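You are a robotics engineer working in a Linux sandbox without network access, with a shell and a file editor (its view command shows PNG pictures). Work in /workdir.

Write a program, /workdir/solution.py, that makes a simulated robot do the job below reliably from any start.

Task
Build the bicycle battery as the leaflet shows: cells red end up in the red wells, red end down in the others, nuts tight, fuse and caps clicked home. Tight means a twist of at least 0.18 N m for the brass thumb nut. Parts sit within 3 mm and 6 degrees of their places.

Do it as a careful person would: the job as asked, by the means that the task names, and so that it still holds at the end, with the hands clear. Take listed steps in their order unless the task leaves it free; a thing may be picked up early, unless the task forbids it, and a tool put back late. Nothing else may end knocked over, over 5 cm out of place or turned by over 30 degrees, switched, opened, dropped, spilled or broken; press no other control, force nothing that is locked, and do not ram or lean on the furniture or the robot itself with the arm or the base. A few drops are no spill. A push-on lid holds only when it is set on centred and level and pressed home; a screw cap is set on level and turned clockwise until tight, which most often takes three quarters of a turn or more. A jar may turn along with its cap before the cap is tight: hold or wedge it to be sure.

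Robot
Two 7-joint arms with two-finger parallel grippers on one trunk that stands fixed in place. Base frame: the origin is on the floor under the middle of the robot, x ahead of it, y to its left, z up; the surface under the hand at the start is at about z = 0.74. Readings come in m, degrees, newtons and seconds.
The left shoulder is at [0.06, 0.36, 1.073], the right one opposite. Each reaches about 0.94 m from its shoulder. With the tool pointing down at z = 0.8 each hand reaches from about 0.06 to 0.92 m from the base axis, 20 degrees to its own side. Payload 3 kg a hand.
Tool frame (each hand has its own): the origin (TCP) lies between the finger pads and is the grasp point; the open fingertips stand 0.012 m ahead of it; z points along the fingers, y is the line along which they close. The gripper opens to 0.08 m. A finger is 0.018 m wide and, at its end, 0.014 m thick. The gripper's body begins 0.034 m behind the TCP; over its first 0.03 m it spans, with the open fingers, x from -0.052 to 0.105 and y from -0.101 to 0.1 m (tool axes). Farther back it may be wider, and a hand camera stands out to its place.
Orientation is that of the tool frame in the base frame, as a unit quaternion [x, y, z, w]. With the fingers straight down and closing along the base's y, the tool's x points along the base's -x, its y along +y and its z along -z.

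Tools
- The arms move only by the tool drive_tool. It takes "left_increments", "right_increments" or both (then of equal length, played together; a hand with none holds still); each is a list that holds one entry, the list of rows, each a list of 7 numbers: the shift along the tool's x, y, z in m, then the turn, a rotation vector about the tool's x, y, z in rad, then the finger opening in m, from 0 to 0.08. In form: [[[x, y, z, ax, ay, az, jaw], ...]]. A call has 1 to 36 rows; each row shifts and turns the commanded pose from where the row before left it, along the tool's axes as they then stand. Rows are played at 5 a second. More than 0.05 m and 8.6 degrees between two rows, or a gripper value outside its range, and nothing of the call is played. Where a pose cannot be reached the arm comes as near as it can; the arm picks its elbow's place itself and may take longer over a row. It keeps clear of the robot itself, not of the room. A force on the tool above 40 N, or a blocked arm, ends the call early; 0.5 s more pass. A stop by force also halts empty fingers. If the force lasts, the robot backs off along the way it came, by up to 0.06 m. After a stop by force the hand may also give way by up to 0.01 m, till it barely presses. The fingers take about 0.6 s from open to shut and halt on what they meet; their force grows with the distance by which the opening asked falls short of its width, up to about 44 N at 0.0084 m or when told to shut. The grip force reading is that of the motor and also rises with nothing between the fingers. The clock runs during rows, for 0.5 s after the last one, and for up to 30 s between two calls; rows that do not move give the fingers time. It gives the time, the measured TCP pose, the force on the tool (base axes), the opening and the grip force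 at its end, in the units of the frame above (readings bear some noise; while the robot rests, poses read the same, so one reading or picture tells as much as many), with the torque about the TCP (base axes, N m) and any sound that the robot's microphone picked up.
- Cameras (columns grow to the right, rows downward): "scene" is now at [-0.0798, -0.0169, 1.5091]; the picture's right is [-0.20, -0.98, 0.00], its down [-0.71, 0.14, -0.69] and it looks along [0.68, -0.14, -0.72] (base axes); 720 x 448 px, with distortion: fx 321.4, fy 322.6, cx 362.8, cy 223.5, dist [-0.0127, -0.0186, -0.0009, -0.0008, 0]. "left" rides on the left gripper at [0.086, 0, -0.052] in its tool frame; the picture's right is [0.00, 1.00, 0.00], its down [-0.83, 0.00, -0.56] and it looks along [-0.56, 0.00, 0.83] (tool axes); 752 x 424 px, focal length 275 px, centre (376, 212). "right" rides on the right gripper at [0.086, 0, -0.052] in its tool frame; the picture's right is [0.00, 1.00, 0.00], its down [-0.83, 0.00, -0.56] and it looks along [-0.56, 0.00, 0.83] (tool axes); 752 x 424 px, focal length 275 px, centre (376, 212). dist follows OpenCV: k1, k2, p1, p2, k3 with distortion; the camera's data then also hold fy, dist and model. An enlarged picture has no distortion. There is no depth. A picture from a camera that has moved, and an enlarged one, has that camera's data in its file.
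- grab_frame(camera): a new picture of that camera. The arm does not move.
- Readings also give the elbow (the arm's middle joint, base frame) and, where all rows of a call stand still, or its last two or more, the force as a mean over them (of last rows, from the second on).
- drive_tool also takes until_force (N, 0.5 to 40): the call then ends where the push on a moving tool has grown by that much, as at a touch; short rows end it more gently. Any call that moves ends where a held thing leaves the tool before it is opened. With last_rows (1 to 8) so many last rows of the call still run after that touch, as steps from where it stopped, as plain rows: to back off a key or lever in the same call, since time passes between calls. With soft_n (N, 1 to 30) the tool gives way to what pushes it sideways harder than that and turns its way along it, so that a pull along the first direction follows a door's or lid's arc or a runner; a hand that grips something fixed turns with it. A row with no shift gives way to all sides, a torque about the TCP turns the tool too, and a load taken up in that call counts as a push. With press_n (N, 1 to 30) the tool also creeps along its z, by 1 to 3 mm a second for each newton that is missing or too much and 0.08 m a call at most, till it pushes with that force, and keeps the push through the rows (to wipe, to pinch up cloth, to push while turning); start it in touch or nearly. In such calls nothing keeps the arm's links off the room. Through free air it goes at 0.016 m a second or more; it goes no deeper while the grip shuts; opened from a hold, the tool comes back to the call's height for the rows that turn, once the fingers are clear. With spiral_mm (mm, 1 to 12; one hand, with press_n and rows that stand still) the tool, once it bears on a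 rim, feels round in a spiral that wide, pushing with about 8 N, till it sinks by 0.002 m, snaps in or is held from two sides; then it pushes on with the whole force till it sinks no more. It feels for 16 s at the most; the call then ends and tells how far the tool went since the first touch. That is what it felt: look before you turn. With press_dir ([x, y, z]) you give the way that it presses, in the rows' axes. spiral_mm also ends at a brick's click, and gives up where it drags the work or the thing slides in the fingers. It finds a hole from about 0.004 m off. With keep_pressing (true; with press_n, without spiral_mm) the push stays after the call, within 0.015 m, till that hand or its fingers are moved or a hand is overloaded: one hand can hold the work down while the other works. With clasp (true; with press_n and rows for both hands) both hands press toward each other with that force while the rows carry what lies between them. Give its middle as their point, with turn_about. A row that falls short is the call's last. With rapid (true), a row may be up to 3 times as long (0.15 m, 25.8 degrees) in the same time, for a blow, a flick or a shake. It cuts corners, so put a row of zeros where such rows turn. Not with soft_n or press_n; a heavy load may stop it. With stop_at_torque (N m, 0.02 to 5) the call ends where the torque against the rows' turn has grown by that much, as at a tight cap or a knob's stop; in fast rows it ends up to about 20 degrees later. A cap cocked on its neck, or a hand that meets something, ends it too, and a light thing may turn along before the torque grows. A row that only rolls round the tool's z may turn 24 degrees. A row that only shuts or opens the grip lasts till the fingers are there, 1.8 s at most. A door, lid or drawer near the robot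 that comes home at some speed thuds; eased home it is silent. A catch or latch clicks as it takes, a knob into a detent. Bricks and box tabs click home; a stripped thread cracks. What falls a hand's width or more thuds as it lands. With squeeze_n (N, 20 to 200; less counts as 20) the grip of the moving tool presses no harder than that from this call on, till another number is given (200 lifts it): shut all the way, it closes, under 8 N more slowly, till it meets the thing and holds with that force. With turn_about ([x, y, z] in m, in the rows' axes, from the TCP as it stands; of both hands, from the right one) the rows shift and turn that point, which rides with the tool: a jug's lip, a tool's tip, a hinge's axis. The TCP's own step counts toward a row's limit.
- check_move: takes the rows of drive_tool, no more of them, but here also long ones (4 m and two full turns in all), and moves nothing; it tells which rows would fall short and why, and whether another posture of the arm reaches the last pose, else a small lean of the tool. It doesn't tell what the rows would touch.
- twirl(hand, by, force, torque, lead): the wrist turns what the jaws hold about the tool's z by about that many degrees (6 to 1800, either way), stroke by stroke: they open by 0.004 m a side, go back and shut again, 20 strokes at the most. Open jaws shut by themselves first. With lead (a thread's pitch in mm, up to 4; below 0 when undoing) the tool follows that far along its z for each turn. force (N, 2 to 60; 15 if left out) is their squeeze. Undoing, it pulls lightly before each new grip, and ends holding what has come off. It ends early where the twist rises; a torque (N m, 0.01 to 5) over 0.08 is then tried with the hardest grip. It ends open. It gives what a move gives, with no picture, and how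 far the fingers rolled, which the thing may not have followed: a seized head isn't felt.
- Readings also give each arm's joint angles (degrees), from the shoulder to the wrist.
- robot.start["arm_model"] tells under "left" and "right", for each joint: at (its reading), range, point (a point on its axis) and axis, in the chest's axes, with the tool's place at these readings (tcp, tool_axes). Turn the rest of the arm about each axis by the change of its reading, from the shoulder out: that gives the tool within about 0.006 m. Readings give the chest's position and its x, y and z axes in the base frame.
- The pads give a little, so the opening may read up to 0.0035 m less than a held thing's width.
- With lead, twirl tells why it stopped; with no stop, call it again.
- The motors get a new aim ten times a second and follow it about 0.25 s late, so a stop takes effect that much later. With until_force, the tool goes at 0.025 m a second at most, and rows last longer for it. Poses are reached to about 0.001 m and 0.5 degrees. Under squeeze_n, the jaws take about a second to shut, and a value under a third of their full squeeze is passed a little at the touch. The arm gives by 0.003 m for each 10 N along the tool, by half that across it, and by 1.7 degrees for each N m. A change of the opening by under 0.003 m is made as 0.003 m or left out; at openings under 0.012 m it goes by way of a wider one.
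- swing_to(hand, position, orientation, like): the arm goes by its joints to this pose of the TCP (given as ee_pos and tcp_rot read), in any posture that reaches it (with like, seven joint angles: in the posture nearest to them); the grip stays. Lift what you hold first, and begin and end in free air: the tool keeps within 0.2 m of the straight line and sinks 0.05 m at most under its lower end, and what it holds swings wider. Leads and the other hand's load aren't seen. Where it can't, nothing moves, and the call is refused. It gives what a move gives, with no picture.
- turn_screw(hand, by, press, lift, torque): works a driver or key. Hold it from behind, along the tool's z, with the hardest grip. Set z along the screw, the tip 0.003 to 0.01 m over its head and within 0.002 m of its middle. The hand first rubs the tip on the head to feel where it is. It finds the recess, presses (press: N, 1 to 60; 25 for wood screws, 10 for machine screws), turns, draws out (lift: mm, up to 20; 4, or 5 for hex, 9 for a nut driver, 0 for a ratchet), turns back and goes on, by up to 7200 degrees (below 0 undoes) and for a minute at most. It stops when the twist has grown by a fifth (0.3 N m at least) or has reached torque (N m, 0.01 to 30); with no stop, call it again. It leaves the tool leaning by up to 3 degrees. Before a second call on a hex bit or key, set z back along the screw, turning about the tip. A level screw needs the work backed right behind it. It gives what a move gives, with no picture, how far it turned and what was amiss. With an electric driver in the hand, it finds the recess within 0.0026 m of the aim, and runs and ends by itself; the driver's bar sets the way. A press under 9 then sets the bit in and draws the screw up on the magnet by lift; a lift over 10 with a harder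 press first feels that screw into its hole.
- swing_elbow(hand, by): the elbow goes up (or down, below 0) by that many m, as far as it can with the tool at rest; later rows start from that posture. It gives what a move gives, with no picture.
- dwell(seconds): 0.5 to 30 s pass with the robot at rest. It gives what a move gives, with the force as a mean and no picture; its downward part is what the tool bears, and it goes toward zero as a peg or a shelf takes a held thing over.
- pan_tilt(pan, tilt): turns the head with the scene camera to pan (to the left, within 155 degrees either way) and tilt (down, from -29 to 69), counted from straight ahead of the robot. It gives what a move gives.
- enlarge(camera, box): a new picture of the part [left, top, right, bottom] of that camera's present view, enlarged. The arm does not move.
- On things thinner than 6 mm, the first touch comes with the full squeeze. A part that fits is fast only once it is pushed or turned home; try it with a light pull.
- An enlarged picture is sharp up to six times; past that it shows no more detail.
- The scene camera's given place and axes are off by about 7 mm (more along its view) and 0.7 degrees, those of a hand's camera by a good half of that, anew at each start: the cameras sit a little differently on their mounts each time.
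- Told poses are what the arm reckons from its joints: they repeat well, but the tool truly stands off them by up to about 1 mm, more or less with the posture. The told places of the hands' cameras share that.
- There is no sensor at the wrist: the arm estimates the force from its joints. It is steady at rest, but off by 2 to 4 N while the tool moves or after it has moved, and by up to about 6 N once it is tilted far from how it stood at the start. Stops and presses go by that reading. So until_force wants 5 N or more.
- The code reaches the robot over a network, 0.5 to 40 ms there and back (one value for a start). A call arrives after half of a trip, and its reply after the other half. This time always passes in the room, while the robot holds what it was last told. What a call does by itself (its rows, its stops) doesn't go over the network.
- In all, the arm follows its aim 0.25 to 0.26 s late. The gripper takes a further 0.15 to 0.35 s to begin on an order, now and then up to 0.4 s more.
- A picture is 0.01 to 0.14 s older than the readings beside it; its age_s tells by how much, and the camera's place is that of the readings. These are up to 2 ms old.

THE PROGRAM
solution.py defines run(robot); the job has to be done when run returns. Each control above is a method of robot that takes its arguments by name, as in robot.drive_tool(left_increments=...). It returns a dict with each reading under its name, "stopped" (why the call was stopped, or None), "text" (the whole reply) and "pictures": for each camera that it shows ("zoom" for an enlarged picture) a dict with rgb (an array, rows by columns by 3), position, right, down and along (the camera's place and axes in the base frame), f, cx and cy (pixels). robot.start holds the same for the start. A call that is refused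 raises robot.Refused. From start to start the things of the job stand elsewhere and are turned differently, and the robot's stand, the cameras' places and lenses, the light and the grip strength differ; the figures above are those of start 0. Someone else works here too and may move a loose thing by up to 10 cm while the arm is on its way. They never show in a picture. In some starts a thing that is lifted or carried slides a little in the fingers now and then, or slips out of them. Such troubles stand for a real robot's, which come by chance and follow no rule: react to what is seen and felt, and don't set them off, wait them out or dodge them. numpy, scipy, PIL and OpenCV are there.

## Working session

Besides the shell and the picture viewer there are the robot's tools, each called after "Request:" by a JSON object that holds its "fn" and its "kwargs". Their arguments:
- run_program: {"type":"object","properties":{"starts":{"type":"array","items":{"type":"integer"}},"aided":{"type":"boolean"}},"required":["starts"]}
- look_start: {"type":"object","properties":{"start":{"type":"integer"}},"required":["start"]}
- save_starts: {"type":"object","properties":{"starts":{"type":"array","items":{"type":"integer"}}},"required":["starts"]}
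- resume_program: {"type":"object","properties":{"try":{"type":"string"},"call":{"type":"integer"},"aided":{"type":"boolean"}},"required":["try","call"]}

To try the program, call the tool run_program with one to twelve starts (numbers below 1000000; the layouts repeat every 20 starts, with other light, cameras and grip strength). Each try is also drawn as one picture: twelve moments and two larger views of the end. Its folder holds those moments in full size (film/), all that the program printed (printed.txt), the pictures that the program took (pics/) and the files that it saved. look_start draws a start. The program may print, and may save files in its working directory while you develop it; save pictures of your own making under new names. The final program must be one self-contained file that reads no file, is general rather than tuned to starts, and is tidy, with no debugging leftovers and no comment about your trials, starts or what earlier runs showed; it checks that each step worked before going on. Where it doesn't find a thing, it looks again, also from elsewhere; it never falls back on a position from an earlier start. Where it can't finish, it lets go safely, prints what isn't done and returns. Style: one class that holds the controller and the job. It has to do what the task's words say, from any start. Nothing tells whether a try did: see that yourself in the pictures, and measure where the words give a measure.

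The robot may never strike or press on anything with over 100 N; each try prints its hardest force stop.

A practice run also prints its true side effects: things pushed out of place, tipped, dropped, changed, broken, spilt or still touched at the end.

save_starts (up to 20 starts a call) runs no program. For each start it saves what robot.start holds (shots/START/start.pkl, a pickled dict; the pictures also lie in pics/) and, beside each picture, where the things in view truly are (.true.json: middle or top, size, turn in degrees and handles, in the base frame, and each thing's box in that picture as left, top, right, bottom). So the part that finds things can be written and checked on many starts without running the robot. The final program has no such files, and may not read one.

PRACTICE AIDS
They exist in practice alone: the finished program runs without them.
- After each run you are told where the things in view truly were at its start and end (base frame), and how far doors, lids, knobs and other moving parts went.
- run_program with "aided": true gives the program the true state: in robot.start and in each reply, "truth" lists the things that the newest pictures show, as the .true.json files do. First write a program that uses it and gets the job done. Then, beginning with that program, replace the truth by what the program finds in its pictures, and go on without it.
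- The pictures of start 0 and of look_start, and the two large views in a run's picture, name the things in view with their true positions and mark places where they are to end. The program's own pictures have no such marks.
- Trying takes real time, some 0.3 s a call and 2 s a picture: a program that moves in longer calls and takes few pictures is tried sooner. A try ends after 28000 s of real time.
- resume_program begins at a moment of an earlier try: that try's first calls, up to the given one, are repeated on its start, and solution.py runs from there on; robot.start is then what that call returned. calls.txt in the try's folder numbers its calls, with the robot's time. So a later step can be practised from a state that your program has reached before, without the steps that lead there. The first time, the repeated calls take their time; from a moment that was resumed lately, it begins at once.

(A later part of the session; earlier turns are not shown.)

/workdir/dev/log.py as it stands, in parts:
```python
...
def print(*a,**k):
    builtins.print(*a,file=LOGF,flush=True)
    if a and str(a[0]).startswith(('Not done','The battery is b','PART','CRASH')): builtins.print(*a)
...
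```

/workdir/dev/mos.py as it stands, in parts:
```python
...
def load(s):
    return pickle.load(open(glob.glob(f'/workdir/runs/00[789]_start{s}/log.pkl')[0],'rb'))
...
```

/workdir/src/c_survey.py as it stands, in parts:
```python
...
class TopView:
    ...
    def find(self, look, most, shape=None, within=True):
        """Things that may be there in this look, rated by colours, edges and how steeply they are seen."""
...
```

```bash
cd /workdir; ls runs/046_start135 runs/048_start135; for r in runs/042_start1* runs/046_start1*; do echo "== $r"; awk '/GRASP fuse/{f=1} /DONE fuse|GRASP cover/{f=0} f' $r/log.txt | grep -E "GRASP|INSERT|plug_in|press|heard|find_on_seat|grasp left|grasp right" | cut -c1-175 | sed -E 's/rot=\[[^]]*\]//; s/T=\[.*//' | head -16; done
```

```text
runs/046_start135:
calls.txt
film.png
log.pkl
log.txt
printed.txt
solution.py

runs/048_start135:
calls.txt
film.png
log.pkl
log.txt
printed.txt
solution.py
== runs/042_start123
[725s c471] GRASP fuse left at [ 344.67 -174.29  743.21] tilt 90 slant 45 grip [ 0.    0.   17.89] q [ 58.  48.  17. 100. -66.  67. -34.]
      play c472 grasp left ok=True {'squeeze_n': 40} z=755.2 err=[0.  0.1 0. ]  F=[0.1, 1.0, 1.5] 
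[729s c474] INSERT fuse [0. 0.] cost 9.1 lift 3.9 slant 45 held [-10.1    0.42   7.01]
      fit#258 plug_in v224 s=0.93 n=132 d=[ 0.03  0.27 -0.09] r=[ 0.01 -0.01  0.  ]
      >> ['heard: snap']
      play c486 plug_in left ok=False {'until_force': 18} z=846.4 err=[ 0.14 -0.27 17.16]  F=[-0.6, 2.0, -0.5] 
      fit#259 find_on_seat v225 s=0.79 n=72 d=[0.18 0.23 0.55] r=[ 0.06 -0.13  0.06]
      fit#260 find_on_seat v225 s=0.44 n=91 d=[-0.07  0.29  0.09] r=[ 0.04 -0.09  0.05]
== runs/042_start124
== runs/042_start125
== runs/042_start126
[644s c421] GRASP fuse right at [463.69   0.27 761.09] tilt 3 slant 3 grip [ 0.  0. 20.] q [ 31.  31.   9. 129. -16.  18.  22.]
      play c422 grasp right ok=True {'squeeze_n': 40} z=770.5 err=[0. 0. 0.]  F=[-0.2, 0.5, 3.4] 
[648s c424] INSERT fuse [0. 0.] cost 0.8 lift 0.0 slant 0 held [ 0.35 -0.    2.21]
      fit#253 plug_in v182 s=0.99 n=134 d=[-0.32 -0.24 -0.25] r=[0. 0. 0.]
      play c436 plug_in right ok=False {'until_force': 18} z=853.3 err=[ 0.93  0.18 19.7 ]  F=[-0.8, 1.5, 1.5] 
      fit#254 plug_in v183 s=0.77 n=100 d=[-0.97  0.47  1.11] r=[-0.    0.   -0.01]
      play c442 plug_in right ok=False {'until_force': 18} z=852.4 err=[ 0.17  0.97 18.8 ]  F=[1.4, 0.6, 3.8] 
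      fit#255 find_on_seat v184 s=0.58 n=93 d=[-0.93  0.14  1.6 ] r=[-0.23 -0.12  0.13]
      fit#256 find_on_seat v184 s=0.58 n=93 d=[-0.95 -0.01 -1.5 ] r=[-0.19 -0.12  0.13]
      fit#257 find_on_seat v184 s=0.29 n=103 d=[2.36 0.85 0.49] r=[ 0.05 -2.55 -0.61]
      fit#258 find_on_seat v184 s=0.94 n=96 d=[-1.29  1.68 -0.47] r=[-6.3  10.83  0.03]
      fit#259 find_on_seat v184 s=0.95 n=110 d=[ 0.46  1.03 -0.19] r=[ -6.17 -12.63  -0.54]
      fit#260 find_on_seat v184 s=0.26 n=111 d=[0.44 0.1  0.1 ] r=[-2.92  1.29 -0.3 ]
      play c448 press right ok=False {'until_force': 24} z=862.2 err=[ 2.3  4.9 25.8]  F=[-3.0, 2.8, 6.9] 
      fit#263 find_on_seat v186 s=0.50 n=64 d=[ 0.59 -0.33 -3.82] r=[0.05 0.08 0.11]
      fit#264 find_on_seat v186 s=0.55 n=103 d=[0.93 0.29 0.43] r=[-0.   -0.24  0.25]
== runs/042_start127
[551s c352] GRASP fuse right at [307.32 -45.82 742.85] tilt 90 slant 20 grip [ 0.  0. 10.] q [ 17.  28.  34. 141. -55.  41.  -7.]
      play c353 grasp right ok=True {'squeeze_n': 40} z=755.0 err=[0.  0.1 0. ]  F=[1.8, 0.2, 1.9] 
[593s c368] GRASP fuse left at [347.15 248.65 743.09] tilt 90 slant 45 grip [ 0.    0.   17.89] q [ 21.  27.  -5. 139.  16.  59.   2.]
      play c369 grasp left ok=True {'squeeze_n': 40} z=755.0 err=[0. 0. 0.]  F=[0.5, -0.6, 0.8] 
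[597s c371] INSERT fuse [0. 0.] cost 5.7 lift 3.4 slant 45 held [-9.77 -0.09  7.23]
      fit#225 plug_in v143 s=0.98 n=130 d=[ 0.01 -0.07 -0.07] r=[0.01 0.   0.  ]
      play c381 plug_in left ok=False {'until_force': 18} z=848.2 err=[ 0.28 -0.04 18.57]  F=[-0.8, -0.2, 0.3] 
      fit#226 find_on_seat v144 s=0.65 n=85 d=[0.07 0.02 2.69] r=[ 0.28 -0.1   0.03]
      fit#227 find_on_seat v144 s=0.81 n=93 d=[ 0.02  0.24 -0.1 ] r=[-0.21 -0.15  0.09]
      >> ['heard: snap']
      play c387 press left ok=False {'until_force': 24} z=859.2 err=[ 0.34 -1.02 22.8 ]  F=[-0.6, 1.0, 4.8] 
      fit#230 find_on_seat v146 s=1.00 n=85 d=[-0.03 -0.17  1.12] r=[-0.   -0.03  0.05]
      fit#231 find_on_seat v146 s=1.00 n=85 d=[-0.04 -0.11 -2.09] r=[ 0.02 -0.04  0.05]
== runs/042_start128
[654s c411] GRASP fuse right at [ 448.43 -280.83  743.21] tilt 90 slant 0 grip [ 0.   0.  12.8] q [  2.  22.   5. 153. -20.   6. -26.]
      play c412 grasp right ok=True {'squeeze_n': 40} z=752.9 err=[0.  0.  0.1]  F=[-0.6, 1.8, 2.2] 
[693s c425] GRASP fuse left at [473.34  60.74 742.42] tilt 90 slant 45 grip [ 0.    0.   17.89] q [ 18.  40.  30. 123. -82.  64. -25.]
      play c426 grasp left ok=True {'squeeze_n': 40} z=755.0 err=[0. 0. 0.]  F=[-0.8, -0.3, -0.7] 
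[697s c428] INSERT fuse [0. 0.] cost 5.4 lift 3.3 slant 45 held [-10.08   0.03   7.7 ]
      fit#261 plug_in v167 s=0.93 n=156 d=[-0.29  0.46 -0.25] r=[ 0.01 -0.    0.  ]
      play c441 plug_in left ok=False {'until_force': 18} z=849.5 err=[ 0.4  -0.54 19.81]  F=[-0.9, -0.2, -1.0] 
      fit#262 plug_in v168 s=0.71 n=114 d=[-0.21  1.01 -0.  ] r=[-0.  0.  0.]
      play c448 plug_in left ok=False {'until_force': 18} z=847.4 err=[ 1.12  0.01 17.71]  F=[-1.5, -1.2, -0.6] 
      fit#263 find_on_seat v169 s=0.78 n=72 d=[-0.07  0.56  1.31] r=[ 0.3  -0.16 -0.03]
      fit#264 find_on_seat v169 s=0.78 n=72 d=[-0.11  0.55 -1.96] r=[ 0.3  -0.16 -0.03]
      >> ['heard: snap']
      play c456 press left ok=False {'until_force': 24} z=858.7 err=[ 2.14  0.15 22.3 ]  F=[-2.7, 0.2, 2.4] 
      fit#267 find_on_seat v171 s=0.93 n=84 d=[0.37 0.44 0.47] r=[ 0.23 -0.02 -0.06]
      fit#268 find_on_seat v171 s=0.99 n=84 d=[ 0.36  0.42 -2.67] r=[ 0.26 -0.07  0.  ]
== runs/042_start129
[618s c371] GRASP fuse right at [ 348.56 -199.65  743.08] tilt 90 slant 0 grip [ 0.   0.  12.8] q [ 27.  18.  -3. 164. -20.  -2.  33.]
      play c372 grasp right ok=True {'squeeze_n': 40} z=752.6 err=[0. 0. 0.]  F=[1.5, -1.0, -0.8] 
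[650s c384] GRASP fuse right at [434.98  88.63 742.88] tilt 90 slant 45 grip [ 0.    0.   17.89] q [ 36.  66.  20.  64. -14.  97.  12.]
      play c385 grasp right ok=True {'squeeze_n': 40} z=755.5 err=[0.1 0.1 0.1]  F=[0.8, -0.2, -2.9] 
[654s c387] INSERT fuse [0. 0.] cost 8.3 lift 4.2 slant 45 held [-10.75  -0.12   7.19]
      fit#225 plug_in v157 s=0.93 n=158 d=[ 0.05 -0.59  0.2 ] r=[ 0.01  0.01 -0.  ]
      play c399 plug_in right ok=False {'until_force': 18} z=849.7 err=[ 0.07  1.19 20.79]  F=[-0.3, -0.3, -0.8] 
      fit#226 plug_in v158 s=0.61 n=118 d=[ 0.16 -0.88  1.26] r=[-0. -0.  0.]
      play c406 plug_in right ok=False {'until_force': 18} z=848.1 err=[-0.24  0.09 19.19]  F=[0.2, 0.1, 0.9] 
      fit#227 find_on_seat v159 s=0.53 n=76 d=[ 0.15 -0.57  0.37] r=[ 0.03 -0.11  0.01]
      fit#228 find_on_seat v159 s=0.88 n=92 d=[ 0.26 -0.62  0.16] r=[0.07 0.14 0.09]
      >> ['heard: snap']
      play c414 press right ok=False {'until_force': 24} z=858.9 err=[ 3.46 -0.16 22.5 ]  F=[-0.5, -1.7, 0.6] 
      fit#231 find_on_seat v161 s=1.00 n=86 d=[0.3  0.22 1.19] r=[0.13 0.13 0.09]
      fit#232 find_on_seat v161 s=1.00 n=86 d=[ 0.24  0.23 -2.02] r=[0.11 0.14 0.09]
== runs/042_start130
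[691s c427] GRASP fuse right at [473.39 -69.81 742.35] tilt 90 slant 20 grip [ 0.  0. 10.] q [ 41.  30.  -8. 133. -65.  14. 118.]
      play c428 grasp right ok=True {'squeeze_n': 40} z=755.3 err=[-0.1  0.1  0. ]  F=[-1.4, -1.2, 0.4] 
[726s c440] GRASP fuse right at [383.86 144.57 742.47] tilt 90 slant 45 grip [ 0.    0.   17.89] q [ 47.  53.  26.  94. -64.  77. -28.]
      play c441 grasp right ok=True {'squeeze_n': 40} z=755.1 err=[0.  0.1 0.1]  F=[-2.8, -0.5, 1.6] 
[730s c443] INSERT fuse [0. 0.] cost 7.5 lift 3.7 slant 45 held [-10.38   0.05   7.46]
      fit#246 plug_in v205 s=0.97 n=114 d=[ 0.19 -0.31 -0.18] r=[0. 0. 0.]
      >> ['heard: snap']
      play c457 plug_in right ok=False {'until_force': 18} z=846.6 err=[ 0.56  0.47 17.06]  F=[0.1, 1.6, -0.1] 
      fit#247 find_on_seat v206 s=0.88 n=76 d=[-0.34 -0.44  0.19] r=[ 0.15 -0.19 -0.04]
      fit#248 find_on_seat v206 s=0.40 n=86 d=[ 0.08 -0.38 -0.26] r=[ 0.01 -0.22  0.01]
== runs/042_start131
[750s c428] GRASP fuse right at [605.69 -70.01 761.73] tilt 2 slant 2 grip [ 0.  0. 20.] q [ 26.  39.   3. 111.  -7.  30.  54.]
      play c429 grasp right ok=True {'squeeze_n': 40} z=770.8 err=[0.  0.1 0. ]  F=[-0.7, -0.6, 2.1] 
[754s c431] INSERT fuse [0. 0.] cost 0.3 lift 0.0 slant 0 held [-0.36 -0.08  2.06]
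      fit#255 plug_in v165 s=0.89 n=139 d=[-0.04 -0.12  0.25] r=[ 0.  0. -0.]
      play c440 plug_in right ok=False {'until_force': 18} z=852.1 err=[-0.04 -0.21 17.15]  F=[0.3, -1.7, 0.1] 
      fit#256 find_on_seat v166 s=0.59 n=83 d=[-0.13 -0.37  0.9 ] r=[-0.22 -0.06  0.07]
      fit#257 find_on_seat v166 s=0.59 n=86 d=[-0.23 -0.4  -2.26] r=[-0.27 -0.07  0.08]
      fit#258 find_on_seat v166 s=0.44 n=106 d=[-1.23  0.66  0.23] r=[-0.21  3.6  -1.84]
      fit#259 find_on_seat v166 s=0.93 n=99 d=[-1.08 -0.95 -0.57] r=[-3.24  9.79  2.64]
      fit#260 find_on_seat v166 s=0.35 n=98 d=[-0.63 -2.04 -0.18] r=[-0.48  3.8   1.7 ]
      fit#261 find_on_seat v166 s=0.32 n=105 d=[ 0.15 -1.93 -0.38] r=[ 0.35  0.29 -0.14]
      >> ['heard: snap']
      play c446 press right ok=False {'until_force': 24} z=859.1 err=[ 1.12  0.4  22.7 ]  F=[-0.5, 0.5, 2.6] 
      fit#264 find_on_seat v168 s=0.86 n=85 d=[-0.14  0.33  0.52] r=[0.08 0.15 0.18]
      fit#265 find_on_seat v168 s=0.86 n=85 d=[-0.22  0.32 -2.67] r=[0.06 0.15 0.18]
== runs/042_start132
[588s c370] GRASP fuse right at [ 417.84 -198.94  743.3 ] tilt 90 slant 0 grip [ 0.  0. 10.] q [ 24.  21.   0. 154.   1.   4.  -6.]
      play c371 grasp right ok=True {'squeeze_n': 40} z=753.4 err=[ 0.1  0.1 -0.5]  F=[-0.4, 0.0, 0.7] 
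[622s c383] GRASP fuse right at [494.58 147.6  742.56] tilt 90 slant 45 grip [ 0.    0.   17.89] q [ 54.  57.   7.  82. -54.  68. -43.]
      play c384 grasp right ok=True {'squeeze_n': 40} z=755.6 err=[0. 0. 0.]  F=[-1.1, -0.3, 1.6] 
[626s c386] INSERT fuse [0. 0.] cost 6.9 lift 3.4 slant 45 held [-10.54   0.08   7.88]
      fit#220 plug_in v161 s=0.98 n=114 d=[0.23 0.07 0.12] r=[ 0.  0. -0.]
      play c398 plug_in right ok=False {'until_force': 18} z=850.1 err=[ 0.74  0.52 20.61]  F=[-0.1, 0.7, 1.0] 
      fit#221 plug_in v162 s=0.64 n=132 d=[-0.38 -0.58  0.42] r=[-0.  0. -0.]
      play c404 plug_in right ok=False {'until_force': 18} z=849.5 err=[ 0.24 -0.14 20.01]  F=[1.2, 1.0, -0.6] 
      fit#222 plug_in v163 s=0.10 n=134 d=[-0.64 -0.65 -0.33] r=[ 0. -0. -0.]
      play c411 plug_in right ok=False {'until_force': 18} z=848.4 err=[ 0.05 -0.3  18.91]  F=[0.4, 1.1, -1.1] 
      fit#223 find_on_seat v164 s=0.60 n=77 d=[-0.49 -0.24  0.14] r=[-0.02 -0.   -0.03]
      fit#224 find_on_seat v164 s=0.92 n=85 d=[-0.58 -0.19 -0.69] r=[ 0.02  0.14 -0.08]
      >> ['heard: snap', 'stops so far: 1, the hardest at 40 N']
      play c417 press right ok=False {'until_force': 24} z=859.3 err=[ 0.89 -1.22 22.9 ]  F=[0.1, 0.5, 0.3] 
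      fit#227 find_on_seat v166 s=0.79 n=82 d=[ 1.11  1.03 -0.14] r=[-0.32  0.19 -0.08]
== runs/042_start133
[546s c346] GRASP fuse right at [490.93 -85.9  743.33] tilt 90 slant 0 grip [ 0.  0. 10.] q [ 15.  32.  14. 131. -24.  19.  20.]
      play c347 grasp right ok=True {'squeeze_n': 40} z=753.1 err=[0.1 0.  0. ]  F=[1.0, 0.5, 0.4] 
[584s c361] GRASP fuse right at [405.19 189.11 742.64] tilt 90 slant 45 grip [ 0.    0.   17.89] q [50. 65. -3. 65. 35. 86. 34.]
      play c362 grasp right ok=True {'squeeze_n': 40} z=755.0 err=[0.3 0.1 0. ]  F=[-0.4, 0.9, 1.2] 
[588s c364] INSERT fuse [0. 0.] cost 6.2 lift 3.4 slant 45 held [-10.17  -0.12   7.38]
      fit#239 plug_in v143 s=1.00 n=154 d=[ 0.02 -0.08  0.46] r=[ 0. -0.  0.]
      play c376 plug_in right ok=False {'until_force': 18} z=851.1 err=[ 0.67  0.3  21.59]  F=[3.0, -0.3, 0.7] 
      fit#240 plug_in v144 s=0.29 n=156 d=[-0.16 -0.14  0.47] r=[-0.   -0.01  0.  ]
      play c383 plug_in right ok=False {'until_force': 18} z=848.5 err=[ 0.74  0.16 18.99]  F=[0.8, 0.2, 0.0] 
      fit#241 find_on_seat v145 s=0.43 n=76 d=[-0.4   0.11 -0.04] r=[-0.03 -0.03 -0.01]
      fit#242 find_on_seat v145 s=0.81 n=84 d=[-0.54  0.34 -0.36] r=[ 0.12 -0.03 -0.04]
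      >> ['heard: snap']
      play c389 press right ok=False {'until_force': 24} z=858.9 err=[ 0.2   0.85 22.5 ]  F=[2.4, -1.0, 4.1] 
      fit#245 find_on_seat v147 s=0.74 n=66 d=[-0.15  0.13 -0.32] r=[-0.05  0.02 -0.02]
      fit#246 find_on_seat v147 s=0.41 n=98 d=[-0.24  0.32  0.34] r=[-0.08  0.01  0.05]
      fit#247 find_on_seat v147 s=0.25 n=107 d=[ 1.94  0.14 -0.61] r=[-0.13  0.56  4.59]
== runs/042_start134
[646s c396] GRASP fuse right at [ 542.69 -193.6   761.28] tilt 0 slant 0 grip [ 0.  0. 20.] q [  0.  29.  16. 133. -23.  20. -60.]
      play c397 grasp right ok=True {'squeeze_n': 40} z=770.4 err=[ 0.1  0.  -0.1]  F=[0.5, 2.0, 1.7] 
[650s c399] INSERT fuse [0. 0.] cost 0.7 lift 0.0 slant 0 held [-0.22  0.28  1.96]
      fit#342 plug_in v160 s=0.95 n=100 d=[-0.24  0.    0.12] r=[-0.   -0.    0.01]
      play c407 plug_in right ok=False {'until_force': 18} z=852.0 err=[ 0.49  0.25 18.65]  F=[-1.6, -0.4, 0.2] 
      fit#343 find_on_seat v161 s=0.91 n=85 d=[-0.3   0.14  2.71] r=[ 0.33  0.19 -0.2 ]
      fit#344 find_on_seat v161 s=0.92 n=85 d=[-0.44  0.15 -0.41] r=[ 0.33  0.21 -0.2 ]
      >> ['heard: snap']
      play c413 press right ok=False {'until_force': 24} z=858.9 err=[-0.11  0.82 22.5 ]  F=[-0.9, -0.8, 5.4] 
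      fit#347 find_on_seat v163 s=0.99 n=85 d=[ 0.27  0.72 -0.05] r=[-0.22 -0.2  -0.07]
      fit#348 find_on_seat v163 s=0.99 n=85 d=[ 0.26  0.64 -3.25] r=[-0.24 -0.19 -0.07]
== runs/046_start135
[600s c384] GRASP fuse right at [488.41 -29.26 760.31] tilt 2 slant 2 grip [ 0.  0. 20.] q [ 14.  33.  21. 126. -34.  24.  74.]
      play c385 grasp right ok=True {'squeeze_n': 40} z=771.2 err=[0. 0. 0.]  F=[-0.7, 0.2, 1.0] 
[604s c387] INSERT fuse [0. 0.] cost 0.6 lift 0.0 slant 0 held [ 0.16 -0.    3.69]
      fit#241 plug_in v161 s=0.78 n=143 d=[-0.   -0.03  0.17] r=[ 0.  0. -0.]
      play c399 plug_in right ok=False {'until_force': 18} z=853.2 err=[ 0.65  1.44 18.22]  F=[0.7, 0.4, 0.5] 
      fit#242 find_on_seat v162 s=0.52 n=85 d=[ 0.18 -0.01  1.4 ] r=[ 0.08 -0.01  0.07]
      fit#243 find_on_seat v162 s=0.90 n=107 d=[0.63 0.47 2.4 ] r=[0.37 0.6  0.17]
      play c407 press right ok=False {'until_force': 24} z=862.2 err=[ 2.18  4.75 25.8 ]  F=[0.0, -1.1, 3.7] 
      fit#246 find_on_seat v164 s=0.49 n=85 d=[0.3  0.55 2.42] r=[0.11 0.05 0.11]
      fit#247 find_on_seat v164 s=0.52 n=89 d=[ 0.34  0.42 -0.75] r=[0.08 0.16 0.1 ]
      fit#248 find_on_seat v164 s=0.25 n=114 d=[ 0.76 -1.35  1.29] r=[ 2.04 -2.79  2.39]
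      fit#249 find_on_seat v164 s=0.98 n=97 d=[ 1.44  0.21 -0.57] r=[11.99 12.38 -1.12]
      fit#250 find_on_seat v164 s=0.99 n=96 d=[-0.29  1.03 -0.62] r=[ 12.1  -11.1    0.96]
      fit#251 find_on_seat v164 s=0.23 n=109 d=[-0.53 -0.05 -0.01] r=[4.13 1.13 2.23]
[639s c412] GRASP fuse right at [673.58  42.76 845.2 ] tilt 0 slant 0 grip [ 0.  0. 20.] q [ 33.  48.   1.  79.  -1.  53. -32.]
      play c413 grasp right ok=True {'squeeze_n': 40} z=852.4 err=[ 0.  -0.1  0.1]  F=[0.3, -1.3, -0.2] 
== runs/046_start136
[552s c359] GRASP fuse right at [ 426.1  -139.08  742.91] tilt 90 slant 45 grip [ 0.    0.   17.89] q [  13.   28.   27.  144. -106.   53.  -18.]
      play c360 grasp right ok=True {'squeeze_n': 40} z=755.2 err=[0.  0.1 0. ]  F=[-2.6, -3.1, 1.3] 
[556s c362] INSERT fuse [0. 0.] cost 5.9 lift 3.8 slant 45 held [-10.37   0.03   7.19]
      fit#239 plug_in v140 s=0.94 n=156 d=[-0.16 -0.09  0.2 ] r=[ 0.01 -0.   -0.  ]
      play c374 plug_in right ok=False {'until_force': 18} z=849.4 err=[-0.23  0.24 20.26]  F=[-1.7, -2.4, 0.8] 
      fit#240 plug_in v141 s=0.57 n=138 d=[ 0.12 -0.36  0.33] r=[-0.   -0.02 -0.  ]
      play c381 plug_in right ok=False {'until_force': 18} z=849.4 err=[ 0.39 -0.2  20.26]  F=[-3.0, 0.0, 0.8] 
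      fit#241 plug_in v142 s=0.62 n=136 d=[ 0.13 -0.87  0.74] r=[-0.01  0.01  0.  ]
      play c388 plug_in right ok=False {'until_force': 18} z=848.3 err=[ 0.18 -0.09 19.16]  F=[-0.8, 1.8, -0.4] 
      fit#242 find_on_seat v143 s=0.80 n=85 d=[ 0.15 -1.51  2.54] r=[ 0.11 -0.06 -0.06]
      fit#243 find_on_seat v143 s=0.80 n=85 d=[ 0.11 -1.51 -0.73] r=[ 0.12 -0.06 -0.06]
      >> ['heard: snap']
      play c394 press right ok=False {'until_force': 24} z=859.0 err=[ 1.11  0.33 22.6 ]  F=[-1.7, 0.1, 2.6] 
      fit#246 find_on_seat v145 s=0.98 n=85 d=[0.25 0.6  0.44] r=[ 0.29 -0.02 -0.05]
      fit#247 find_on_seat v145 s=0.99 n=85 d=[ 0.18  0.6  -2.77] r=[ 0.3  -0.02 -0.06]
== runs/046_start137
[599s c372] GRASP fuse right at [ 540.74 -236.57  742.98] tilt 90 slant 0 grip [ 0.   0.  12.8] q [ -5.  31.  15. 134. -26.  18.   9.]
      play c373 grasp right ok=True {'squeeze_n': 40} z=752.7 err=[0.  0.  0.1]  F=[1.2, 1.0, -0.9] 
[640s c388] GRASP fuse left at [440.49 201.58 743.  ] tilt 90 slant 45 grip [ 0.    0.   17.89] q [-21.  30.  31. 144.  82.  31.  17.]
      play c389 grasp left ok=True {'squeeze_n': 40} z=754.8 err=[0. 0. 0.]  F=[2.2, 1.2, -0.9] 
[644s c391] INSERT fuse [0. 0.] cost 6.2 lift 4.2 slant 45 held [-10.24  -0.35   6.65]
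      fit#204 plug_in v157 s=0.94 n=158 d=[0.4  0.12 0.04] r=[ 0.01  0.   -0.  ]
      play c403 plug_in left ok=False {'until_force': 18} z=848.0 err=[ 0.06  0.47 18.63]  F=[2.0, 0.3, 1.2] 
      fit#205 find_on_seat v158 s=0.74 n=92 d=[0.58 0.28 2.8 ] r=[ 0.12  0.03 -0.03]
      fit#206 find_on_seat v158 s=0.74 n=92 d=[ 0.59  0.32 -0.47] r=[ 0.11  0.02 -0.03]
      fit#207 find_on_seat v158 s=0.30 n=102 d=[-0.69  0.24  0.12] r=[-1.53  3.36 -0.25]
      fit#208 find_on_seat v158 s=0.81 n=85 d=[-0.28  0.73 -1.16] r=[ 0.99 11.71  0.21]
      fit#209 find_on_seat v158 s=0.79 n=92 d=[ 1.62  0.74 -1.01] r=[  1.17 -11.82  -0.86]
      fit#210 find_on_seat v158 s=0.46 n=100 d=[ 0.49  1.71 -0.18] r=[-0.49 -6.17  1.04]
      >> ['heard: snap']
      play c411 press left ok=False {'until_force': 24} z=858.9 err=[ 0.92 -0.99 22.5 ]  F=[1.4, 1.7, 1.4] 
      fit#213 find_on_seat v160 s=0.85 n=86 d=[0.09 0.22 0.17] r=[-0.44 -0.08 -0.12]
== runs/046_start138
[622s c371] GRASP fuse right at [ 456.28 -118.74  763.07] tilt 3 slant 3 grip [ 0.  0. 20.] q [  8.  25.  18. 141. -37.  15.  33.]
      play c372 grasp right ok=True {'squeeze_n': 40} z=771.4 err=[-0.1 -0.1  0.1]  F=[-1.6, -0.5, -0.7] 
[626s c374] INSERT fuse [0. 0.] cost 1.5 lift 0.0 slant 0 held [-0.07  0.    1.14]
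      fit#447 plug_in v142 s=0.92 n=136 d=[0.07 0.11 0.28] r=[ 0.  0. -0.]
      play c389 plug_in right ok=False {'until_force': 18} z=855.4 err=[ 1.02  0.2  20.91]  F=[-1.2, -0.5, 0.3] 
      fit#448 plug_in v143 s=0.82 n=116 d=[-0.24 -0.04  0.1 ] r=[ 0.  0. -0.]
      play c396 plug_in right ok=False {'until_force': 18} z=855.2 err=[ 1.13  0.75 20.71]  F=[-0.8, -1.3, 0.4] 
      fit#449 plug_in v144 s=0.32 n=116 d=[-0.59  0.05  0.01] r=[ 0.  0. -0.]
      play c401 plug_in right ok=False {'until_force': 18} z=854.9 err=[-0.05 -0.1  20.41]  F=[2.2, 0.8, -0.4] 
      fit#450 plug_in v145 s=0.33 n=114 d=[-1.71 -0.63  0.33] r=[ 0.  0. -0.]
      play c406 plug_in right ok=False {'until_force': 18} z=854.7 err=[ 0.35  0.21 20.21]  F=[-1.2, 0.0, 0.2] 
      fit#451 plug_in v146 s=0.34 n=113 d=[-1.36 -0.41  0.28] r=[0. 0. 0.]
      play c411 plug_in right ok=False {'until_force': 18} z=854.7 err=[ 0.66  0.32 20.21]  F=[-1.1, 0.1, -0.3] 
      fit#452 find_on_seat v147 s=0.48 n=63 d=[-1.62 -0.42 -0.7 ] r=[0.03 0.28 0.09]
      fit#453 find_on_seat v147 s=0.74 n=98 d=[-1.81 -0.26  0.89] r=[0.39 0.45 0.05]
      fit#454 find_on_seat v147 s=0.26 n=108 d=[ 0.04 -0.63  0.99] r=[ 3.38  4.04 -6.98]
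== runs/046_start139
[550s c344] GRASP fuse right at [470.21 -29.73 742.13] tilt 90 slant 20 grip [ 0.  0. 10.] q [  9.  36.  25. 127. -89.  23. 112.]
      play c345 grasp right ok=True {'squeeze_n': 40} z=755.7 err=[0.  0.2 0.5]  F=[0.6, -0.9, -0.4] 
[591s c360] GRASP fuse left at [383.58  67.17 742.62] tilt 90 slant 45 grip [ 0.    0.   17.89] q [ 26.  41.  26. 117. -44.  75.  -5.]
      play c361 grasp left ok=True {'squeeze_n': 40} z=754.9 err=[-0.5  0.   0.1]  F=[-1.5, -2.4, 2.7] 
[595s c363] INSERT fuse [0. 0.] cost 7.4 lift 3.8 slant 45 held [-10.29  -0.17   7.33]
      fit#377 plug_in v143 s=0.99 n=156 d=[-0.16  0.23  0.38] r=[0.01 0.01 0.  ]
      play c373 plug_in left ok=False {'until_force': 18} z=848.9 err=[ 1.34 -0.43 19.61]  F=[0.1, -2.8, 0.8] 
      fit#378 find_on_seat v144 s=0.66 n=76 d=[-0.11  0.19  1.15] r=[-0.05  0.11 -0.  ]
      fit#379 find_on_seat v144 s=0.92 n=92 d=[-0.72  0.36  0.48] r=[-0.11 -0.2   0.12]
      >> ['heard: snap']
      play c379 press left ok=False {'until_force': 24} z=859.1 err=[ 0.58 -0.49 22.7 ]  F=[-1.0, -2.2, 2.4] 
      fit#382 find_on_seat v146 s=0.97 n=87 d=[-0.27 -0.48  0.23] r=[-0.54 -0.09 -0.  ]
      fit#383 find_on_seat v146 s=0.45 n=99 d=[-0.31 -0.45  0.48] r=[-0.01 -0.16  0.  ]
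== runs/046_start140
[586s c363] GRASP fuse right at [ 550.23 -279.7   742.51] tilt 90 slant 20 grip [ 0.  0. 10.] q [-20.  36.  33. 140.  43. -14. -72.]
      play c364 grasp right ok=True {'squeeze_n': 40} z=754.5 err=[0. 0. 0.]  F=[-0.6, -0.9, 1.5] 
[624s c377] GRASP fuse left at [507.63 141.03 742.79] tilt 90 slant 45 grip [ 0.    0.   17.89] q [-12.  43.  27. 117.  23.  53.  38.]
      play c378 grasp left ok=True {'squeeze_n': 40} z=754.9 err=[0. 0. 0.]  F=[0.9, 1.8, 3.6] 
[628s c380] INSERT fuse [0. 0.] cost 5.4 lift 3.4 slant 45 held [-9.76 -0.12  7.12]
      fit#278 plug_in v143 s=0.95 n=152 d=[-0.16 -0.44 -0.08] r=[-0.01  0.   -0.  ]
      play c392 plug_in left ok=False {'until_force': 18} z=850.2 err=[ 0.41 -0.61 20.62]  F=[-0.3, 3.1, 1.2] 
      fit#279 plug_in v144 s=0.36 n=136 d=[-0.22  0.31  0.39] r=[-0.  0. -0.]
      play c399 plug_in left ok=False {'until_force': 18} z=848.6 err=[-0.13  0.54 19.02]  F=[0.5, 0.1, -0.8] 
      fit#280 find_on_seat v145 s=0.85 n=92 d=[0.39 0.58 1.84] r=[0.06 0.08 0.12]
      fit#281 find_on_seat v145 s=0.48 n=108 d=[0.03 0.71 1.26] r=[-0.12 -0.01  0.03]
      >> ['heard: snap']
      play c410 press right ok=False {'until_force': 24} z=858.0 err=[ 0.49  0.7  21.6 ]  F=[0.2, -0.4, 3.8] 
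      fit#284 find_on_seat v147 s=0.95 n=65 d=[-0.27  0.22 -0.47] r=[ 0.18 -0.13  0.13]
      fit#285 find_on_seat v147 s=0.47 n=89 d=[-0.05  0.17 -0.08] r=[-0.01 -0.05  0.03]
== runs/046_start141
[698s c409] GRASP fuse left at [ 361.92 -243.97  742.57] tilt 90 slant 0 grip [ 0.   0.  12.8] q [ 47.  51.  18.  94. -23.  38.  12.]
      play c410 grasp left ok=True {'squeeze_n': 40} z=753.4 err=[ 0.  -0.1  0.1]  F=[1.2, -0.7, 1.2] 
[731s c422] GRASP fuse left at [384.22 121.82 743.14] tilt 90 slant 45 grip [ 0.    0.   17.89] q [ 23.  38.  15. 118. -15.  71.   4.]
      play c423 grasp left ok=True {'squeeze_n': 40} z=755.2 err=[0.  0.1 0. ]  F=[4.7, 1.1, 4.0] 
[735s c425] INSERT fuse [0. 0.] cost 6.5 lift 3.8 slant 45 held [-10.05   0.2    7.16]
      fit#228 plug_in v185 s=1.00 n=132 d=[-0.2   0.11 -0.14] r=[0. 0. 0.]
      play c434 plug_in left ok=False {'until_force': 18} z=849.7 err=[ 1.06 -0.47 20.34]  F=[-1.2, 1.5, 3.2] 
      fit#229 plug_in v186 s=0.56 n=136 d=[-0.34  0.24  0.56] r=[-0.    0.02  0.  ]
      play c440 plug_in left ok=False {'until_force': 18} z=847.3 err=[ 0.4  -0.6  17.94]  F=[-0.7, 2.7, 0.6] 
      fit#230 find_on_seat v187 s=0.58 n=84 d=[-0.14  0.07  0.85] r=[ 0.01 -0.24 -0.06]
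      fit#231 find_on_seat v187 s=0.74 n=92 d=[-0.15  0.01 -0.4 ] r=[ 0.02 -0.44 -0.04]
      fit#232 find_on_seat v187 s=0.30 n=103 d=[0.87 0.78 0.44] r=[ 1.13  1.47 -0.92]
      fit#233 find_on_seat v187 s=0.83 n=92 d=[ 0.58 -0.27 -1.27] r=[-2.63 10.32  0.52]
      fit#234 find_on_seat v187 s=0.85 n=92 d=[-0.86  0.99 -1.24] r=[ -2.46 -13.28  -0.12]
      fit#235 find_on_seat v187 s=0.33 n=112 d=[-1.95 -0.49  1.28] r=[ 4.54 -1.19  0.11]
      >> ['heard: snap']
== runs/046_start142
[612s c377] GRASP fuse right at [ 462.19 -167.38  741.93] tilt 90 slant 0 grip [ 0.  0. 10.] q [  4.  27.  16. 143. -32.  13.  31.]
      play c378 grasp right ok=True {'squeeze_n': 40} z=753.0 err=[0. 0. 0.]  F=[0.1, 0.7, 1.6] 
[689s c417] GRASP fuse right at [473.16 181.74 742.2 ] tilt 90 slant 0 grip [ 0.   0.  12.8] q [ 32.  53.  24.  92. -29.  41.  74.]
      play c418 grasp right ok=True {'squeeze_n': 40} z=753.7 err=[0. 0. 0.]  F=[0.4, 0.3, 1.7] 
[726s c432] GRASP fuse right at [398.11 110.29 743.18] tilt 90 slant 45 grip [ 0.    0.   17.89] q [ 64.  58.  -3.  77. -18.  86. -21.]
      play c433 grasp right ok=True {'squeeze_n': 40} z=755.3 err=[ 0.  -0.1  0. ]  F=[0.2, 0.2, 0.4] 
[730s c435] INSERT fuse [0. 0.] cost 7.8 lift 3.5 slant 45 held [-10.06  -0.15   7.37]
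      fit#247 plug_in v176 s=0.96 n=154 d=[ 0.17 -0.02 -0.48] r=[-0.    0.01 -0.  ]
      play c446 plug_in right ok=False {'until_force': 18} z=847.6 err=[ 0.5   0.29 18.08]  F=[1.5, 0.6, -1.3] 
      fit#248 find_on_seat v177 s=0.95 n=76 d=[-0.45 -0.24  0.75] r=[0.13 0.1  0.06]
      fit#249 find_on_seat v177 s=0.42 n=92 d=[-0.2  -0.17  0.11] r=[0.06 0.16 0.06]
      >> ['heard: snap']
      play c452 press right ok=False {'until_force': 24} z=858.9 err=[ 1.11  0.34 22.5 ]  F=[-0.2, 0.2, 2.3] 
      fit#252 find_on_seat v179 s=0.80 n=85 d=[-0.06  0.    0.95] r=[-0.36 -0.02  0.03]
      fit#253 find_on_seat v179 s=0.80 n=85 d=[-0.12 -0.02 -2.25] r=[-0.34 -0.02  0.03]
== runs/046_start143
== runs/046_start144
[547s c351] GRASP fuse right at [388.45 -57.12 742.51] tilt 90 slant 0 grip [ 0.   0.  12.8] q [ 16.  28.  19. 142. -39.  14.  59.]
      play c352 grasp right ok=True {'squeeze_n': 40} z=753.6 err=[0. 0. 0.]  F=[1.2, -3.4, -0.1] 
[583s c366] GRASP fuse right at [407.19  49.39 742.25] tilt 90 slant 45 grip [ 0.    0.   17.89] q [ 58.  50.   0.  93. -22.  78. -20.]
      play c367 grasp right ok=True {'squeeze_n': 40} z=755.2 err=[ 0.   0.  -0.1]  F=[0.6, 0.1, -3.3] 
[587s c369] INSERT fuse [0. 0.] cost 6.9 lift 4.0 slant 45 held [-10.97   0.     7.65]
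      fit#256 plug_in v143 s=0.95 n=132 d=[ 0.04 -0.11 -0.04] r=[-0. -0. -0.]
      play c379 plug_in right ok=False {'until_force': 18} z=849.0 err=[ 0.97  0.32 19.85]  F=[0.3, 2.7, 1.8] 
      fit#257 plug_in v144 s=0.40 n=114 d=[-0.23 -0.01  0.12] r=[-0.  0. -0.]
      play c384 plug_in right ok=False {'until_force': 18} z=848.9 err=[ 0.25  0.02 19.75]  F=[4.8, 2.9, 1.4] 
      fit#258 plug_in v145 s=0.30 n=114 d=[-0.24 -0.02  0.24] r=[-0. -0. -0.]
      play c391 plug_in right ok=False {'until_force': 18} z=848.9 err=[ 1.06 -0.27 19.75]  F=[0.8, 0.2, 2.2] 
      fit#259 plug_in v146 s=0.29 n=112 d=[-0.55 -0.2   0.15] r=[ 0.  0. -0.]
      play c398 plug_in right ok=False {'until_force': 18} z=846.9 err=[-0.24 -0.19 17.75]  F=[4.8, -0.3, 0.3] 
      fit#260 find_on_seat v147 s=0.69 n=54 d=[-1.49 -1.14 -0.67] r=[0.03 0.5  0.03]
      fit#261 find_on_seat v147 s=0.78 n=79 d=[-1.9  -0.88 -1.43] r=[0.1  0.55 0.08]
      >> ['heard: snap']
== runs/046_start145
[540s c352] GRASP fuse right at [ 506.16 -112.55  761.58] tilt 3 slant 3 grip [ 0.  0. 20.] q [ 10.  29.  15. 133. -29.  20.  46.]
      play c353 grasp right ok=True {'squeeze_n': 40} z=771.1 err=[0. 0. 0.]  F=[-0.3, 1.3, 0.7] 
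[544s c355] INSERT fuse [0. 0.] cost 1.2 lift 0.0 slant 0 held [-0.08  0.    2.34]
      fit#220 plug_in v140 s=0.95 n=144 d=[-0.22 -0.25  0.22] r=[ 0. -0.  0.]
      play c365 plug_in right ok=False {'until_force': 18} z=854.7 err=[ 0.37  0.39 20.29]  F=[-0.8, 2.5, 1.6] 
      fit#221 plug_in v141 s=0.58 n=109 d=[-0.83  0.56  1.05] r=[-0.  0. -0.]
      play c372 plug_in right ok=False {'until_force': 18} z=854.5 err=[ 0.68  0.67 20.09]  F=[-0.3, 0.9, 1.8] 
      fit#222 plug_in v142 s=0.33 n=116 d=[-1.33 -0.63 -0.03] r=[-0. -0. -0.]
      play c379 plug_in right ok=False {'until_force': 18} z=854.8 err=[ 0.88  0.7  20.39]  F=[0.2, 4.2, 1.9] 
      fit#223 plug_in v143 s=0.68 n=110 d=[-1.38 -0.03  1.16] r=[ 0. -0. -0.]
      play c386 plug_in right ok=False {'until_force': 18} z=853.1 err=[ 0.73  0.23 18.69]  F=[0.2, 3.6, 1.6] 
      fit#224 find_on_seat v144 s=0.78 n=86 d=[-0.75 -0.3   2.05] r=[-0.39  0.05 -0.  ]
      fit#225 find_on_seat v144 s=0.78 n=86 d=[-0.74 -0.38 -1.16] r=[-0.41  0.04 -0.  ]
      >> ['heard: snap']
      play c392 press right ok=False {'until_force': 24} z=858.9 err=[ 0.32  1.06 22.5 ]  F=[-0.4, 1.4, 3.7] 
      fit#228 find_on_seat v146 s=0.82 n=85 d=[ 0.4   0.17 -0.07] r=[-0.45  0.02 -0.01]
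== runs/046_start146
[620s c410] GRASP fuse right at [464.33  -0.08 761.36] tilt 4 slant 3 grip [ 0.  0. 20.] q [ 30.  31.   9. 129. -18.  18.  24.]
      play c411 grasp right ok=True {'squeeze_n': 40} z=770.8 err=[-0.1  0.   0. ]  F=[0.7, -0.1, 0.3] 
[624s c413] INSERT fuse [0. 0.] cost 0.8 lift 0.0 slant 0 held [-1.01  0.    2.32]
      fit#254 plug_in v178 s=0.94 n=155 d=[-0.15 -0.18 -0.05] r=[ 0. -0.  0.]
      play c425 plug_in right ok=False {'until_force': 18} z=855.1 err=[ 1.1   0.48 20.52]  F=[2.4, 0.8, 1.2] 
      fit#255 plug_in v179 s=0.62 n=111 d=[-0.73  0.42  1.  ] r=[-0.   -0.    0.01]
      play c432 plug_in right ok=False {'until_force': 18} z=854.3 err=[-0.22  0.27 19.72]  F=[2.2, -2.2, -2.5] 
      fit#256 plug_in v180 s=0.38 n=113 d=[-0.99 -0.23 -0.2 ] r=[ 0. -0. -0.]
      play c439 plug_in right ok=False {'until_force': 18} z=853.2 err=[ 0.56  0.2  18.62]  F=[1.9, 0.1, -1.0] 
      fit#257 find_on_seat v181 s=0.78 n=86 d=[ 0.34 -0.42  2.17] r=[ 0.02 -0.09  0.17]
      fit#258 find_on_seat v181 s=0.78 n=86 d=[ 0.33 -0.5  -1.03] r=[ 0.04 -0.1   0.17]
      >> ['heard: snap']
      play c445 press right ok=False {'until_force': 24} z=859.5 err=[ 1.25  0.65 23.1 ]  F=[1.9, 1.1, -0.2] 
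      fit#261 find_on_seat v183 s=1.00 n=86 d=[ 0.15  0.23 -0.19] r=[ 0.43  0.01 -0.01]
      fit#262 find_on_seat v183 s=0.47 n=90 d=[0.12 0.16 0.2 ] r=[-0.04  0.03 -0.01]
```

```bash
cd /workdir; ls shots | head -50 | tr '\n' ' '; echo; python3 - <<'E'
import json,glob
for d in sorted(glob.glob('shots/*')):
    for f in glob.glob(d+'/**/*.true.json',recursive=True):
        t=json.load(open(f))
        t=t if isinstance(t,list) else t.get('things',t)
        r=[x for x in t if 'fuse' in json.dumps(x)]
        if r:
            print(d,[{k:v for k,v in x.items() if k!='box'} for x in r]); break
E
grep -n "fuse" src/c_parts.py | tail -8; sed -n 195,244p src/c_parts.py | grep -n -A4 '"fuse"'
```

```text
0 1 10 11 12 13 14 15 16 17 18 19 2 3 4 5 6 7 8 9 
61:SITS_ON = {"fuse": "board", "cap": "cover"}
75:    "fuse": Handling(20, 12, 40, 4, 6.6, 5, 50, 0, 18),
83:TIPPED = {"red cell": [90], "blue cell": [90], "spacer": [90], "fuse": [90], "nut": [25], "cap": [25, 112]}
98:    if body.round or kind == "fuse":
105:    elif kind == "fuse":
233:    Look("fuse", tipped("fuse"), FULL_TURN, LEVEL, {
236:    Look("fuse", tipped("fuse"), FULL_TURN, LEVEL, {
239:    *[Look("fuse", at(z=8.4), yaws, SLOTTED, {
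39:    Look("fuse", tipped("fuse"), FULL_TURN, LEVEL, {
40-        "yellow": grid((-6, 0, 6), [2.6], (9.5, 16)), "white grey": grid((-4.6, 4.6), [0], [3.5]),
41-        "no yellow wood": grid((-15, 15), [2.6], [13]) + grid((-5, 5), [2.6], (0, 24))}),
42:    Look("fuse", tipped("fuse"), FULL_TURN, LEVEL, {
43-        "yellow": grid((-6, 0, 6), [2.6], (9.5, 16)),
44-        "no yellow": grid((-15, 15), [2.6], [13]) + grid((-5, 5), [2.6], (2, 24))}, 0.75),
45:    *[Look("fuse", at(z=8.4), yaws, SLOTTED, {
46-        "yellow white": grid((-5, 0, 5), [0], [19]), "brass white": grid((-19, 0, 19), (-16, 16), [6.6]),
47-        "no brass": border(32, 29, 6.6)}) for yaws in (range(0, 90, 10), range(90, 180, 10))],
48-]]
49-
```

```bash
cd /workdir; ls shots/5 shots/5/pics; python3 - <<'E'
import json,glob
for d in (5,6,11,14,15,18,3):
    for f in glob.glob(f'shots/{d}/**/*.true.json',recursive=True):
        t=json.load(open(f))
        s=json.dumps(t); i=s.find('fuse')
        if i>=0: print(d,s[max(0,i-30):i+260]); break
E
```

```text
shots/5:
pics
start.pkl

shots/5/pics:
000_left.json
000_left.png
000_right.json
000_right.png
000_scene.json
000_scene.png
```

```bash
cd /workdir; find . -name "*.true.json" | head -3; find shots/5 start0 -type f | head -20; python3 - <<'E'
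import pickle
s=pickle.load(open('shots/5/start.pkl','rb')); print(s.keys())
E
```

```text
./shots/3/pics/000_scene.true.json
./shots/3/pics/000_right.true.json
./shots/3/pics/000_left.true.json
shots/5/start.pkl
shots/5/pics/000_scene.png
shots/5/pics/000_left.json
shots/5/pics/000_left.png
shots/5/pics/000_scene.json
shots/5/pics/000_right.png
shots/5/pics/000_right.json
start0/pics/000_scene.png
start0/pics/000_left.json
start0/pics/000_left.png
start0/pics/000_scene.json
start0/pics/000_right.png
start0/pics/000_right.json
dict_keys(['stopped', 'text', 'time_s', 'left_ee_pos', 'left_tcp_rot', 'left_contact_force', 'left_ft_torque', 'left_gripper_width', 'left_gripper_force', 'left_joint angles', 'left_elbow', 'right_ee_pos', 'right_tcp_rot', 'right_contact_force', 'right_ft_torque', 'right_gripper_width', 'right_gripper_force', 'right_joint angles', 'right_elbow', 'chest position', 'chest axes', 'head pan, tilt', 'pictures', 'arm_model'])
```

Request:
{"fn": "save_starts", "kwargs": {"starts": [5,6,11,14,15,18]}}

```text
shots/5: start.pkl, 
shots/6: start.pkl, pics/000_scene.true.json, pics/000_right.true.json, pics/000_left.true.json
shots/11: start.pkl, pics/000_scene.true.json, pics/000_right.true.json, pics/000_left.true.json
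shots/14: start.pkl, pics/000_scene.true.json, pics/000_right.true.json, pics/000_left.true.json
shots/15: start.pkl, 
shots/18: start.pkl, pics/000_scene.true.json, pics/000_right.true.json, pics/000_left.true.json
```

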